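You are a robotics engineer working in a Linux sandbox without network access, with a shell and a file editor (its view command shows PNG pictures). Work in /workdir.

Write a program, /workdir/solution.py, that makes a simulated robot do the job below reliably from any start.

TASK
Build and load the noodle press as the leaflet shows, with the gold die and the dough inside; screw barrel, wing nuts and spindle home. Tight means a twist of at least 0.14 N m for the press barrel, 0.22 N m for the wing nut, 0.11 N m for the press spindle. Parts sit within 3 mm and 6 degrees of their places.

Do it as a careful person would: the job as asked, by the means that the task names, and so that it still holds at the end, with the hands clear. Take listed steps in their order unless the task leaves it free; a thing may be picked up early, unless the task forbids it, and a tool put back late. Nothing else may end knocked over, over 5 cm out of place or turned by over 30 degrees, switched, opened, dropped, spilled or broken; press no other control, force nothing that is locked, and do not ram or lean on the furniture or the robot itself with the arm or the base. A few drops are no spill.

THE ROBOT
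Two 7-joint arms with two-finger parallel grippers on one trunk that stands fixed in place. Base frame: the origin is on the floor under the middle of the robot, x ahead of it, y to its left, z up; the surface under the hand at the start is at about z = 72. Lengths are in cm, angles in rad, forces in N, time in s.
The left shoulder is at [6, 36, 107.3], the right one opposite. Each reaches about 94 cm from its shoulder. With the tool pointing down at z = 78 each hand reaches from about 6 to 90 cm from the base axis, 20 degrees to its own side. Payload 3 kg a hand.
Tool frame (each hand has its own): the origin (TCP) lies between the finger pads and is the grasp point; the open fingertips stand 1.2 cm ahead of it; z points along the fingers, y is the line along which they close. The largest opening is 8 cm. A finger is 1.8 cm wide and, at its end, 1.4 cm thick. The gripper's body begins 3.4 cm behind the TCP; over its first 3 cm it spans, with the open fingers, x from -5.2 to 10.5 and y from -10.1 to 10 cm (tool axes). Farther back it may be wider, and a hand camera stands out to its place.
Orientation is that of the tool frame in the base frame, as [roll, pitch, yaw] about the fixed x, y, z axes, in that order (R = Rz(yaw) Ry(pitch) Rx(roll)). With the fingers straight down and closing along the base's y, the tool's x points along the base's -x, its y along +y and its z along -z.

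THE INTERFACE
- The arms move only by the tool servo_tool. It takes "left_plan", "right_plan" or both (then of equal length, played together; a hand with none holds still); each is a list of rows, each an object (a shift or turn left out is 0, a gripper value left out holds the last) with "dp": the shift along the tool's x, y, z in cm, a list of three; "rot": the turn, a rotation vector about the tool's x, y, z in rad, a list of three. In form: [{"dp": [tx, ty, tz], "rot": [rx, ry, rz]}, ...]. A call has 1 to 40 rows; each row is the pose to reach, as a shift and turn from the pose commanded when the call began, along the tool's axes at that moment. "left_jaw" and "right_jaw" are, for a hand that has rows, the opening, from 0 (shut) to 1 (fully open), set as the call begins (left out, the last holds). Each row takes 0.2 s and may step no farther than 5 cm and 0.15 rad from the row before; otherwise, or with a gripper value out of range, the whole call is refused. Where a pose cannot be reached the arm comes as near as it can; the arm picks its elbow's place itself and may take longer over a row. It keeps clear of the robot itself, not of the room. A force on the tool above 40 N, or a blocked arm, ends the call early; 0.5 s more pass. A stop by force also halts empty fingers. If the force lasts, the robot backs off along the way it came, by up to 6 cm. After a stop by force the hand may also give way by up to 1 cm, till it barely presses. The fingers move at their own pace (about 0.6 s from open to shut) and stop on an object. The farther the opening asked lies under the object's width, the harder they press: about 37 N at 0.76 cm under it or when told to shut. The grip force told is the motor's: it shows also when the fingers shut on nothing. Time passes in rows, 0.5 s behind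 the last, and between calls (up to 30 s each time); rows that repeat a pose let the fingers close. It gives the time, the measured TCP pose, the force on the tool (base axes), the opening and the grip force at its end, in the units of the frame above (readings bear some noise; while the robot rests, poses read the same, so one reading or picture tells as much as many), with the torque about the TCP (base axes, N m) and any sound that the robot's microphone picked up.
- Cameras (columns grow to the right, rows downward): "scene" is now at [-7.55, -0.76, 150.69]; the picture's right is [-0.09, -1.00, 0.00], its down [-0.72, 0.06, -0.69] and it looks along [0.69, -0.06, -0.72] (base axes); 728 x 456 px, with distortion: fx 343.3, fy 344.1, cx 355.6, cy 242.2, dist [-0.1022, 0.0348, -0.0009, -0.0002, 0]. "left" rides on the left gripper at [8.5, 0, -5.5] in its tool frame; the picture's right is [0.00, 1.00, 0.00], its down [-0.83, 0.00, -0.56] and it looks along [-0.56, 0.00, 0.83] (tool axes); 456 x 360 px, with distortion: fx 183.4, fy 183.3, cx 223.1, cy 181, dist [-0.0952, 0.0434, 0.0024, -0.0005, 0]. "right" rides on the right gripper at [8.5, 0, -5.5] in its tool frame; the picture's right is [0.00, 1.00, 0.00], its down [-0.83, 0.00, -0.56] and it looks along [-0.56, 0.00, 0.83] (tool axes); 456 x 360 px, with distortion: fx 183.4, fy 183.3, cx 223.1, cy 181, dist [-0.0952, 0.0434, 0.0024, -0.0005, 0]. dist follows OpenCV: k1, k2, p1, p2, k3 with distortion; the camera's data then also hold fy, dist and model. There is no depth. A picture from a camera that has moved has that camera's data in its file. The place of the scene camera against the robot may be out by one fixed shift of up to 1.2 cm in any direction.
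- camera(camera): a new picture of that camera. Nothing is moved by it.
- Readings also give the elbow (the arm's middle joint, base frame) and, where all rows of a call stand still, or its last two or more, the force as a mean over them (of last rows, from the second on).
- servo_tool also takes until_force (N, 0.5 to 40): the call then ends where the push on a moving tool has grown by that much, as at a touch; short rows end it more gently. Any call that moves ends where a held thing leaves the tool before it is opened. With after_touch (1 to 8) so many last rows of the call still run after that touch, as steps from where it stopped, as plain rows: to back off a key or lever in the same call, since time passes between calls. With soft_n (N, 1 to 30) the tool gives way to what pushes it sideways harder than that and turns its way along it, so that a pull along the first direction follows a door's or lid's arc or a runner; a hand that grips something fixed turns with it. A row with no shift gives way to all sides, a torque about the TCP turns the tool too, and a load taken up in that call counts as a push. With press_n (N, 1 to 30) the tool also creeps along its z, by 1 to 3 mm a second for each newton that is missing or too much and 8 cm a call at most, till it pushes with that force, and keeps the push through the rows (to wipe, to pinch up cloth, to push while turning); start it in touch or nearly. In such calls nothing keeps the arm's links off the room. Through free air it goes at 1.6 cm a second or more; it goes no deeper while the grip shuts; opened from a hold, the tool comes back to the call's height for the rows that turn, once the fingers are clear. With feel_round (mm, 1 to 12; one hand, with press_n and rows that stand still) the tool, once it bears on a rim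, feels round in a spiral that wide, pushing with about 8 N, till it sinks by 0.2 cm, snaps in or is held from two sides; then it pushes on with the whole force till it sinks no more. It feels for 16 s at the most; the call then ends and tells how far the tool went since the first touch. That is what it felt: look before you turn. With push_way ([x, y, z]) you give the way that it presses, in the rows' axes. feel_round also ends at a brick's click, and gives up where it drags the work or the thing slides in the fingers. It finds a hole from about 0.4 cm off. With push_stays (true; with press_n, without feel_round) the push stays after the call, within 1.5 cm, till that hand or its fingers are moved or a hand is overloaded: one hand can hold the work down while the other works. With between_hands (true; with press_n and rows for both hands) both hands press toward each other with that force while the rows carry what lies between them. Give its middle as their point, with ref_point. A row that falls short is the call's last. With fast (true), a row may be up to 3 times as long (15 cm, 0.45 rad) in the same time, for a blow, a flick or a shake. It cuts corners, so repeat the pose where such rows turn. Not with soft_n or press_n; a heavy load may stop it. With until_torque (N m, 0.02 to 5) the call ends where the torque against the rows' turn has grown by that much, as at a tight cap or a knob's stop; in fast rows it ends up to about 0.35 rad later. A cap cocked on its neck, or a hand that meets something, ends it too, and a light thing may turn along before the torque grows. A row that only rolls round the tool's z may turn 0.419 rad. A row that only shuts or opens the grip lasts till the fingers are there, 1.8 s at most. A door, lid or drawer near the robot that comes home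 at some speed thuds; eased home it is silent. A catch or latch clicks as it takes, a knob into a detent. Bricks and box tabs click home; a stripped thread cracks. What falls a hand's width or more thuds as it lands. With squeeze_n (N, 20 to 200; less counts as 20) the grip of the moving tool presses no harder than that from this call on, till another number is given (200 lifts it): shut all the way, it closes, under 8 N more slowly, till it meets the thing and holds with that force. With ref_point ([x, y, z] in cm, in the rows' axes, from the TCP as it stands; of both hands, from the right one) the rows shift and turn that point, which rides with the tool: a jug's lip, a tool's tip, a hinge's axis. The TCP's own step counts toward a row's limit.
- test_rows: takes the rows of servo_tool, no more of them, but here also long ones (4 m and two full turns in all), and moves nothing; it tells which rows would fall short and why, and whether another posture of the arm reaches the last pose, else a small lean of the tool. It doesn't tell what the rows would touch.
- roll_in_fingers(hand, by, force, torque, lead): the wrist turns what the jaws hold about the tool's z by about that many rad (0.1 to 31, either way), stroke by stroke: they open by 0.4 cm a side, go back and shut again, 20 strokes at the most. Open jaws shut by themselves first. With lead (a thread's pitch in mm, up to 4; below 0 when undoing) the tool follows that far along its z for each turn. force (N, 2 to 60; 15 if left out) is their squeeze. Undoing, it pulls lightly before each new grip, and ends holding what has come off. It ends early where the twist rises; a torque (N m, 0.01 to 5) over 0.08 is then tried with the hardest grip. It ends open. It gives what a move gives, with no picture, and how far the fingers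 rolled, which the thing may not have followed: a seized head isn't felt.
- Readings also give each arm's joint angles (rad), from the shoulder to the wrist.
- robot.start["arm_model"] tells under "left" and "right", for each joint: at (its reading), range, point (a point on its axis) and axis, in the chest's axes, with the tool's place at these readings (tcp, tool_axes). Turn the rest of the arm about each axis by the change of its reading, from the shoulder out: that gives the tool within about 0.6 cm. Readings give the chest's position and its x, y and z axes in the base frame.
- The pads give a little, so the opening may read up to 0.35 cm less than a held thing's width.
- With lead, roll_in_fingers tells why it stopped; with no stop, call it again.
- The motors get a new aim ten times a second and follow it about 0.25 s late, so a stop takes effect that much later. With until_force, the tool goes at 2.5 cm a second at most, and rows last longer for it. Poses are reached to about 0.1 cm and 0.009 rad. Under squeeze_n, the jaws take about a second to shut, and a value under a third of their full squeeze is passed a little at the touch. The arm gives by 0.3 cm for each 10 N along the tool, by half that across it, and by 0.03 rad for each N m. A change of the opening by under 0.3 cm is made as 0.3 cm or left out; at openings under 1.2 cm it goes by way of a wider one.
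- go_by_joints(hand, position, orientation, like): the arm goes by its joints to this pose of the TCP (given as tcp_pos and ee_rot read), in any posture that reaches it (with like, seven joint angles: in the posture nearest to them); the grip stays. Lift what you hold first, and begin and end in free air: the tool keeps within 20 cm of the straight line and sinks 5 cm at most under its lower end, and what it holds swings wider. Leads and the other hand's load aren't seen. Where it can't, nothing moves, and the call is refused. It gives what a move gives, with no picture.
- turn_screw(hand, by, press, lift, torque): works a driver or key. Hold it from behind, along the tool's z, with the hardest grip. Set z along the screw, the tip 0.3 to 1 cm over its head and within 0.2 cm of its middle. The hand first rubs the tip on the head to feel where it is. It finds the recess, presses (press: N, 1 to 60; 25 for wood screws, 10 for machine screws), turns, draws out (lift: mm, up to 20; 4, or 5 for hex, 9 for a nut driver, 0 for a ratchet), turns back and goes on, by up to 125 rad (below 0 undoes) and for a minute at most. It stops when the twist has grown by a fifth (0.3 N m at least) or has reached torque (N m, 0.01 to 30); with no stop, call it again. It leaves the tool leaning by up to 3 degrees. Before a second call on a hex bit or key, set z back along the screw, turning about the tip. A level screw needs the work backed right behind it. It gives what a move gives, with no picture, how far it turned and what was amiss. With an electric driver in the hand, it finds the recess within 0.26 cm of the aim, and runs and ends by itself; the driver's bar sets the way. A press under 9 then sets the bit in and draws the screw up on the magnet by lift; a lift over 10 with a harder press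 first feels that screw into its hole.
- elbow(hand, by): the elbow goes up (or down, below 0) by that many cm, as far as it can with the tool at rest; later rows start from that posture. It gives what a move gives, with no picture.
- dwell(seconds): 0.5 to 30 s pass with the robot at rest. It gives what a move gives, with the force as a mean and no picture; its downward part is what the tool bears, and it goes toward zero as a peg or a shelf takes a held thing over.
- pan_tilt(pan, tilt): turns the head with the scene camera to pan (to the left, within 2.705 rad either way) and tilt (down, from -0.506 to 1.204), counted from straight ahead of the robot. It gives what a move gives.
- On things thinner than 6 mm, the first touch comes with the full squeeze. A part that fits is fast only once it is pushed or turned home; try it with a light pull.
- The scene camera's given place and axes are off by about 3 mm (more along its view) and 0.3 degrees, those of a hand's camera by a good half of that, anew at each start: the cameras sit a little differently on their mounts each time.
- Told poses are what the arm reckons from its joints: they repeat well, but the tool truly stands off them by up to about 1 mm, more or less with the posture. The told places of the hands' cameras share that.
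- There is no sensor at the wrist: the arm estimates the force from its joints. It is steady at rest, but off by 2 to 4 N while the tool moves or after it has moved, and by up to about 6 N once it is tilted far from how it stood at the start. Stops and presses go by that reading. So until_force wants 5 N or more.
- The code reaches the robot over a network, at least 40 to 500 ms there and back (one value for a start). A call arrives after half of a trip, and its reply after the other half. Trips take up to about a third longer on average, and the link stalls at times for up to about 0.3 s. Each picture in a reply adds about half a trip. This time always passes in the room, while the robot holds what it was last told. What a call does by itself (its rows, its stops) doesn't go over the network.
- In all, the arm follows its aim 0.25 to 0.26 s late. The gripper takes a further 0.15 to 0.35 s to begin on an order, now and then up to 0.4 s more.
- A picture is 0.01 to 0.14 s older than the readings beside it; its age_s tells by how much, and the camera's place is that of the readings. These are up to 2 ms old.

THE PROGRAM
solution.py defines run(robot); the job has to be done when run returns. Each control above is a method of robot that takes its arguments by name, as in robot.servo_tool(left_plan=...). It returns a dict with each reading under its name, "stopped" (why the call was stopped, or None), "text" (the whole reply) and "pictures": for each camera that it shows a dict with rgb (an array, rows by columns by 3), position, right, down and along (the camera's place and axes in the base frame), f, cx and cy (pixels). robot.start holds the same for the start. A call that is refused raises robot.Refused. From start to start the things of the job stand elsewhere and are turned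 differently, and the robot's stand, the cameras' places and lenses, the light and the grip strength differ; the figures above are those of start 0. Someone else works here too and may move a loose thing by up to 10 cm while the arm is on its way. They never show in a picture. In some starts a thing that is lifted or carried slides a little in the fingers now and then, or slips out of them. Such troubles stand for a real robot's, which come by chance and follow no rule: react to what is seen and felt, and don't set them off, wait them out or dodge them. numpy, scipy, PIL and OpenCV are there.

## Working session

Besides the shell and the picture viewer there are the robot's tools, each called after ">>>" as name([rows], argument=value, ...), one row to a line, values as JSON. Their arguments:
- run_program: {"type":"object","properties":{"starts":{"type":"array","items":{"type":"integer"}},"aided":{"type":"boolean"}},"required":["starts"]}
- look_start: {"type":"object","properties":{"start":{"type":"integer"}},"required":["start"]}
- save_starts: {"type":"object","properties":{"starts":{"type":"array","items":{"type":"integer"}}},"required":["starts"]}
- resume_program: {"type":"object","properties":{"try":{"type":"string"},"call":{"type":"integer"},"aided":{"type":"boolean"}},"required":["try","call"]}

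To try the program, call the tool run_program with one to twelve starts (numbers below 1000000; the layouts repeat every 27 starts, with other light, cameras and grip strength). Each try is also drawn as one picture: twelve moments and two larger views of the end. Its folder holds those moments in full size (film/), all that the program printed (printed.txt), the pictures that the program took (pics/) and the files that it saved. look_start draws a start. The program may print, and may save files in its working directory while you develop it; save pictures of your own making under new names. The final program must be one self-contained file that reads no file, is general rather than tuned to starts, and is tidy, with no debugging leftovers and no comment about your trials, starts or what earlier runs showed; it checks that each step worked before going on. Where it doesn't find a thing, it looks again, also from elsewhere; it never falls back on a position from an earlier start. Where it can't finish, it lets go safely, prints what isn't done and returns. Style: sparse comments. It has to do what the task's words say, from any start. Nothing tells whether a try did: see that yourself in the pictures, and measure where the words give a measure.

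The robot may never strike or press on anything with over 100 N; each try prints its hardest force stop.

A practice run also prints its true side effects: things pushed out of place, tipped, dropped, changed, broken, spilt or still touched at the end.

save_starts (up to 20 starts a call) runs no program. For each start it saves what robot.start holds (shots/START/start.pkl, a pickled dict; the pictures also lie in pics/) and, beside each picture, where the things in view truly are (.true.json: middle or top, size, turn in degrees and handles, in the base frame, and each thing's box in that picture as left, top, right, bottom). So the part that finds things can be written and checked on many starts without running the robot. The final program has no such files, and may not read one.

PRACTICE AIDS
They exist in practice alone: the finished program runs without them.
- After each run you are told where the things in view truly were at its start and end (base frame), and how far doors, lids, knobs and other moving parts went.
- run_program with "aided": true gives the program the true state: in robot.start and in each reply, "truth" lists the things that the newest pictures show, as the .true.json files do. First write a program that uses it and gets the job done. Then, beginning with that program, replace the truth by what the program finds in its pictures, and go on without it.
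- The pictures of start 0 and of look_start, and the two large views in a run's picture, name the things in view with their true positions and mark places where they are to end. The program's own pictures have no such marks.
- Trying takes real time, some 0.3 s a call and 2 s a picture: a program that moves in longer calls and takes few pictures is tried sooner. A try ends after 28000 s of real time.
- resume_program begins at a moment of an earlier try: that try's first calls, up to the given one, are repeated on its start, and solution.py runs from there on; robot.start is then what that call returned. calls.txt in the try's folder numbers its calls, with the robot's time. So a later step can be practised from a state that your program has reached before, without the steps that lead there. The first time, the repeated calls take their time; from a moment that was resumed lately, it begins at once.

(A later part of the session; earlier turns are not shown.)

View /workdir/tmp/v.png

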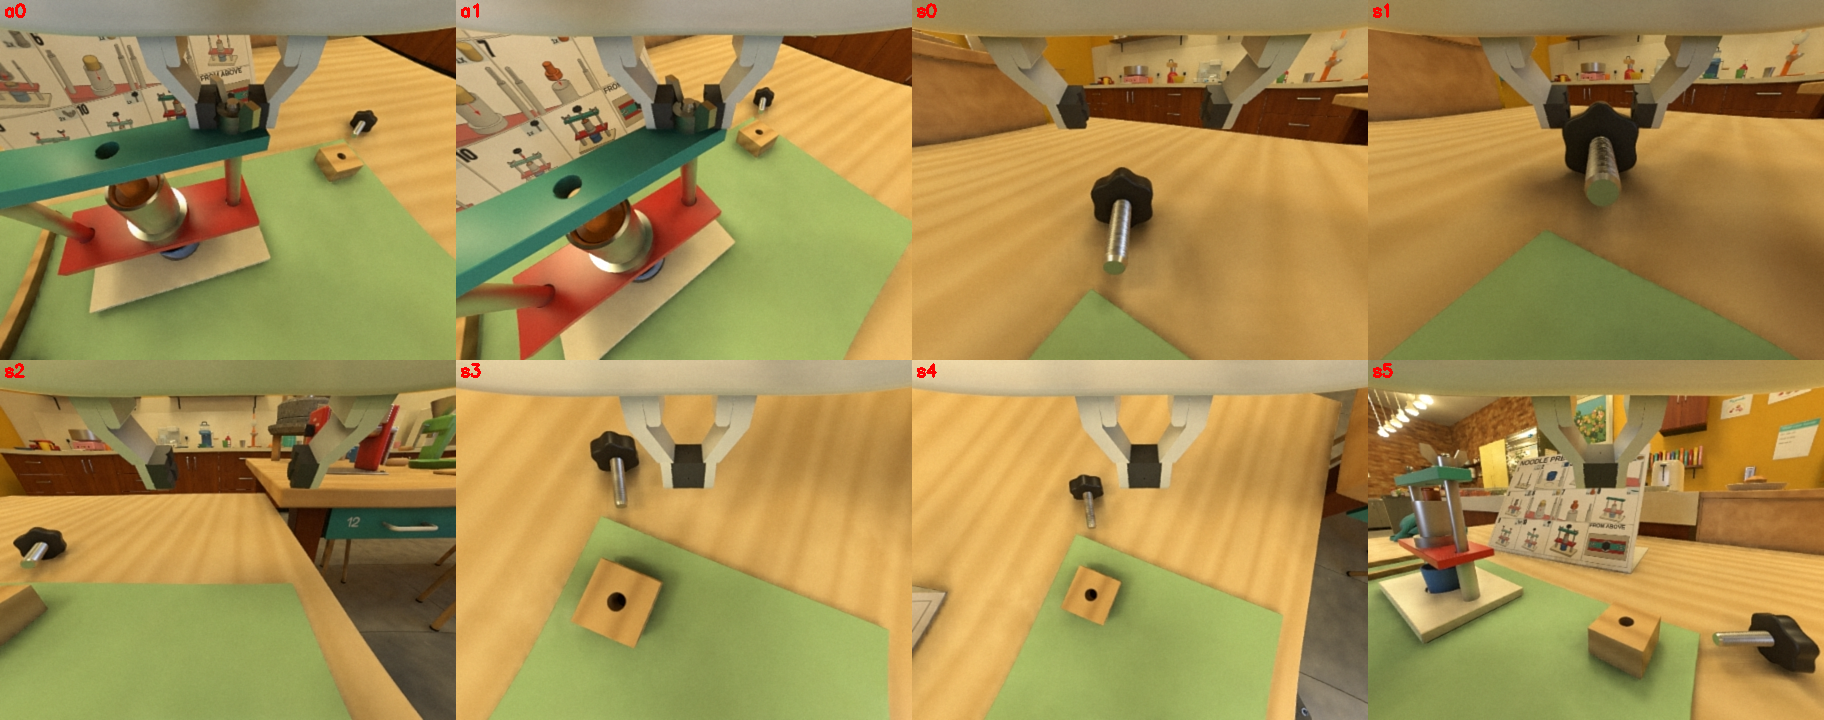

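```bash
cd /workdir; ls; ls tmp runs; cat tmp/base.py; cat tmp/ex.sh tmp/last.sh tmp/mont.py tmp/geo.py
```

```text
pics
runs
shots
solution.py
start0
tmp
runs:
003_start0
004_start0
005_start0
006_start16
007_start16
008_start16
009_start16
010_start16
011_start16
012_start16
013_start43
014_start43
015_start43
016_start43
017_start43
018_start43
019_start43
020_start43
021_start43
022_start43
023_start43
024_start43
025_start43
026_start0
026_start1
026_start2
026_start3
026_start4
026_start5
026_start6
026_start7
027_start43
028_start43

tmp:
base.py
ex.sh
ex_head.txt
geo.py
last.sh
list.py
m1.py
mont.py
sheet.py
sheet0.png
sheet1.png
sheet2.png
v.png
v1.png
import numpy as np, cv2, json, pickle
from scipy.spatial.transform import Rotation as Rot
def Rm(rpy): return Rot.from_euler('xyz',rpy).as_matrix()
def rv(v): return Rot.from_rotvec(v).as_matrix()
DOWN=np.diag([-1.,1,-1])
def down(yaw=0,pitch=0): return rv([0,0,yaw])@rv([0,-pitch,0])@DOWN
def tilt(az,t,yaw): return rv(np.array([np.sin(az),-np.cos(az),0])*t)@down(yaw)
CAMP=np.array([8.5,0,-5.5]); CAMA=np.arctan2(0.56,0.83)
def campose(target,dist,yaw,elev):
    R=down(yaw,elev-CAMA)
    al=R@np.array([-np.sin(CAMA),0,np.cos(CAMA)])
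    return np.array(target)-al*dist-R@CAMP,R
class Rb:
    def __init__(s,robot):
        s.r=robot; s.last=robot.start; s.cmd={}
        for h in ('left','right'): s.cmd[h]=s.pose(h)
    def pose(s,h): return np.array(s.last[h+'_tcp_pos']),Rm(s.last[h+'_ee_rot'])
    def sync(s,h): s.cmd[h]=s.pose(h)
    def go(s,h,p,R=None,jaw=None,step=4.0,ang=0.14,hold=0,quiet=False,**kw):
        p0,R0=s.cmd[h]; p=np.array(p,float)
        if R is None: R=R0
        d=R0.T@(p-p0); w=Rot.from_matrix(R0.T@R).as_rotvec()
        n=int(max(1,np.ceil(np.linalg.norm(d)/step),np.ceil(np.linalg.norm(w)/ang))); n=min(n,40-hold)
        rows=[{'dp':(d*k/n).tolist(),'rot':(w*k/n).tolist()} for k in list(range(1,n+1))+[n]*hold]
        a={h+'_plan':rows}
        if jaw is not None: a[h+'_jaw']=jaw/8
        s.last=s.r.servo_tool(**a,**kw)
        q,Q=s.pose(h)
        s.cmd[h]=(p,R)
        if s.last['stopped'] or 'out of reach' in s.last['text'] or 'press_n' in kw or 'soft_n' in kw: s.sync(h)
        if not quiet or s.last['stopped']: show(s,h,'go e=%s %s'%(np.round(q-p,2),np.round(Rot.from_matrix(Q@R.T).as_rotvec(),3)))
        return s.last
    def fine(s,h,p,R=None):
        if R is None: R=s.cmd[h][1]
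        s.go(h,p,R,quiet=True)
        for i in range(4):
            q,Q=s.pose(h); e=np.array(p)-q
            if np.abs(e).max()<0.05: break
            s.go(h,s.cmd[h][0]+e*0.8,R,quiet=True)
        show(s,h,'fine %d e=%s'%(i,np.round(s.pose(h)[0]-p,2)))
def show(b,h,tag=''):
    l=b.last
    print(h[0],tag,l[h+'_tcp_pos'],'F',l[h+'_contact_force'],'T',l[h+'_ft_torque'],'o',l[h+'_opening'],l[h+'_grasp_force'],'t',l['time'])
    for x in l['text'].split('\n'):
        if x and not any(x.startswith(k) for k in ('time','left_','right_','chest','head','stops so','left joints','right joints','truth')): print('   >',x[:330])
def jaw(b,h,w,n=4,**kw):
    b.last=b.r.servo_tool(**{h+'_plan':[{'dp':[0,0,0]}]*n,h+'_jaw':w/8},**kw); show(b,h,'jaw')
def rel(b,h,d,**kw):
    p,R=b.cmd[h]; return b.go(h,p+np.array(d),R,**kw)
def truth(b,c,name,keys=None):
    r=b.r.camera(camera=c); p=r['pictures'][c]
    cv2.imwrite(name+'.png',p['rgb'][:,:,::-1]); pickle.dump((p,{k:v for k,v in b.last.items() if k!='pictures'},r.get('truth')),open(name+'.pkl','wb'))
    T=r.get('truth') or []
    if isinstance(T,dict): T=T['things']
    T=[t for t in T if keys is None or any(k in t['name'] for k in keys)]
    for t in T: print('  truth',name,t['name'],t['centre'],t['yaw'],t['tilt'])
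    return T
def look(b,h,t,d,y,e,n,keys=()):
    p,R=campose(t,d,y,e)
    b.go(h,p,R,quiet=True); return truth(b,h,n,keys)
def up(b,h,z=100,**kw):
    p,R=b.cmd[h]; b.go(h,[p[0],p[1],z],R,quiet=True,**kw)
def align(b,h,key,tgt,yaw=None,name='al'):
    T=truth(b,h,name,[key]); q,Q=b.pose(h); c=np.array(T[0]['centre'])
    d=rv([0,0,np.radians((yaw-T[0]['yaw']+90)%180-90)]) if yaw is not None else np.eye(3)
    b.fine(h,np.array(tgt)+d@(q-c),d@b.cmd[h][1])
def grab(b,h,key,near,rel_off,R,w,sq=200,z=97,useyaw=False):
    for k in range(3):
        b.go(h,np.array(near)+[-1,0,12],R,jaw=w,quiet=True)
        T=truth(b,h,'g',[key]); T.sort(key=lambda t:np.linalg.norm(np.array(t['centre'])-near))
        c=np.array(T[0]['centre']); y=np.radians((T[0]['yaw']+180)%180-90) if useyaw else 0
        Q=rv([0,0,y]); o=Q@np.array(rel_off,float)
        b.fine(h,c+o+[0,0,2.5],Q@R)
        b.go(h,c+o,step=0.3,until_force=8,quiet=True)
        jaw(b,h,0,squeeze_n=sq)
        up(b,h,z,step=2)
        if b.last[h+'_opening']>0.3: return
    raise Exception('no grab')
def turn(b,h,a,step=0.1,dz=0,**kw):
    n=int(np.ceil(abs(a)/step))
    rows=[{'rot':[0,0,a*k/n],'dp':[0,0,dz*k/n]} for k in range(1,n+1)]
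    b.last=b.r.servo_tool(**{h+'_plan':rows},**kw); b.sync(h)
    show(b,h,'turn yaw %.3f'%((b.last[h+'_ee_rot'][2]+2*np.pi)%(2*np.pi)-np.pi))
def J(b,h): print('    q',b.last[h+'_joint angles'],b.last[h+'_elbow'])
def one(b,h,name,key,near,cam=None):
    r=b.r.camera(camera=cam or h); p=r['pictures'][cam or h]
    cv2.imwrite(name+'.png',p['rgb'][:,:,::-1]); pickle.dump((p,{k:v for k,v in b.last.items() if k!='pictures'},r.get('truth')),open(name+'.pkl','wb'))
    T=r.get('truth'); T=T['things'] if isinstance(T,dict) else T
    t=min([t for t in T if key in t['name']],key=lambda t:np.linalg.norm(np.array(t['centre'])-near))
    print('  truth',name,key,t['centre'],t['yaw'],t['tilt'],t['foot_top_z'])
    return t
def rows_to(b,h,poses,jaw=None,**kw):
    p0,R0=b.cmd[h]
    rows=[{'dp':(R0.T@(np.array(p)-p0)).tolist(),'rot':(np.array(w,float)).tolist()} for p,w in poses]
    a={h+'_plan':rows}
    if jaw is not None: a[h+'_jaw']=jaw/8
    b.last=b.r.servo_tool(**a,**kw); b.cmd[h]=(np.array(poses[-1][0],float),R0@rv(poses[-1][1]))
    if b.last['stopped'] or 'out of reach' in b.last['text']: b.sync(h)
def spin(b,h,c,a,dz,jaw,wait,**kw):
    n=int(np.ceil(abs(a)/0.4)); p0=b.cmd[h][0]
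    rows_to(b,h,[(p0,[0,0,0])]*wait+[([c[0],c[1],p0[2]-dz*k/n],[0,0,a*k/n]) for k in range(1,n+1)],jaw,**kw)
def yawof(b,h): return (b.last[h+'_ee_rot'][2]+2*np.pi+1.7)%(2*np.pi)-1.7
#!/bin/bash
cat /workdir/tmp/base.py - > /workdir/solution.py
#!/bin/bash
ls -d /workdir/runs/* | tail -1
import cv2,numpy as np,sys
def mont(files,cols=3,sc=1.3,out='tmp/v.png',flip=True,crop=None):
    ims=[]
    for f in files:
        im=cv2.imread(f)
        if im is None: print('missing',f); continue
        if flip and im.shape[1]==456: im=im[::-1,::-1]
        if crop: im=im[crop[1]:crop[3],crop[0]:crop[2]]
        im=cv2.resize(im,None,fx=sc,fy=sc,interpolation=cv2.INTER_CUBIC)
        cv2.putText(im,f.split('/')[-1][:-4],(4,16),0,0.55,(0,0,255),2)
        ims.append(im)
    H=max(i.shape[0] for i in ims);W=max(i.shape[1] for i in ims)
    ims=[cv2.copyMakeBorder(i,0,H-i.shape[0],0,W-i.shape[1],cv2.BORDER_CONSTANT) for i in ims]
    while len(ims)%cols: ims.append(np.zeros_like(ims[0]))
    cv2.imwrite(out,np.vstack([np.hstack(ims[i:i+cols]) for i in range(0,len(ims),cols)]))
if __name__=='__main__':
    mont(sys.argv[3:],int(sys.argv[1]),float(sys.argv[2]))
import numpy as np,cv2,pickle,sys
sys.path.insert(0,'/workdir/tmp')
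from base import *
def proj(p,X):
    X=np.asarray(X,float)-p['position']
    x=X@p['right'];y=X@p['down'];z=X@p['along']
    z=np.where(z>1e-3,z,1e-3)
    x=x/z;y=y/z
    k1,k2,p1,p2,k3=p['dist']; r=np.minimum(x*x+y*y,4.0)
    s=1+r*(k1+r*(k2+r*k3))
    return np.stack([p['f']*(x*s+2*p1*x*y+p2*(r+2*x*x))+p['cx'],p['fy']*(y*s+p1*(r+2*y*y)+2*p2*x*y)+p['cy']],-1)
def load(f):
    p,st,tr=pickle.load(open(f+'.pkl','rb')); return p,st,tr
def ortho(p,o,u,v,ur,vr,res=25,tick=1):
    o,u,v=[np.array(a,float) for a in (o,u,v)]
    U=np.arange(ur[0],ur[1],np.sign(ur[1]-ur[0])/res);V=np.arange(vr[0],vr[1],np.sign(vr[1]-vr[0])/res)
    X=o+U[None,:,None]*u+V[:,None,None]*v
    m=proj(p,X).astype(np.float32)
    im=cv2.remap(np.ascontiguousarray(p['rgb'][:,:,::-1]),m[...,0],m[...,1],cv2.INTER_CUBIC)
    g=im.copy()
    for a in np.arange(np.ceil(min(ur)/tick)*tick,max(ur),tick):
        c=int(round(abs(a-ur[0])*res)); cv2.line(g,(c,0),(c,len(V)),(255,0,255) if a==0 else (255,255,0),1); cv2.putText(im,'%g'%a,(c+1,10),0,0.35,(0,0,255),1);cv2.putText(g,'%g'%a,(c+1,10),0,0.35,(0,0,255),1)
    for a in np.arange(np.ceil(min(vr)/tick)*tick,max(vr),tick):
        c=int(round(abs(a-vr[0])*res)); cv2.line(g,(0,c),(len(U),c),(255,0,255) if a==0 else (255,255,0),1); cv2.putText(im,'%g'%a,(1,c-1),0,0.35,(0,0,255),1);cv2.putText(g,'%g'%a,(1,c-1),0,0.35,(0,0,255),1)
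    return cv2.addWeighted(im,0.65,g,0.35,0)
def hcat(ims):
    H=max(i.shape[0] for i in ims)
    return np.hstack([cv2.copyMakeBorder(i,0,H-i.shape[0],0,4,cv2.BORDER_CONSTANT) for i in ims])
def vcat(ims):
    W=max(i.shape[1] for i in ims)
    return np.vstack([cv2.copyMakeBorder(i,0,4,0,W-i.shape[1],cv2.BORDER_CONSTANT) for i in ims])
```

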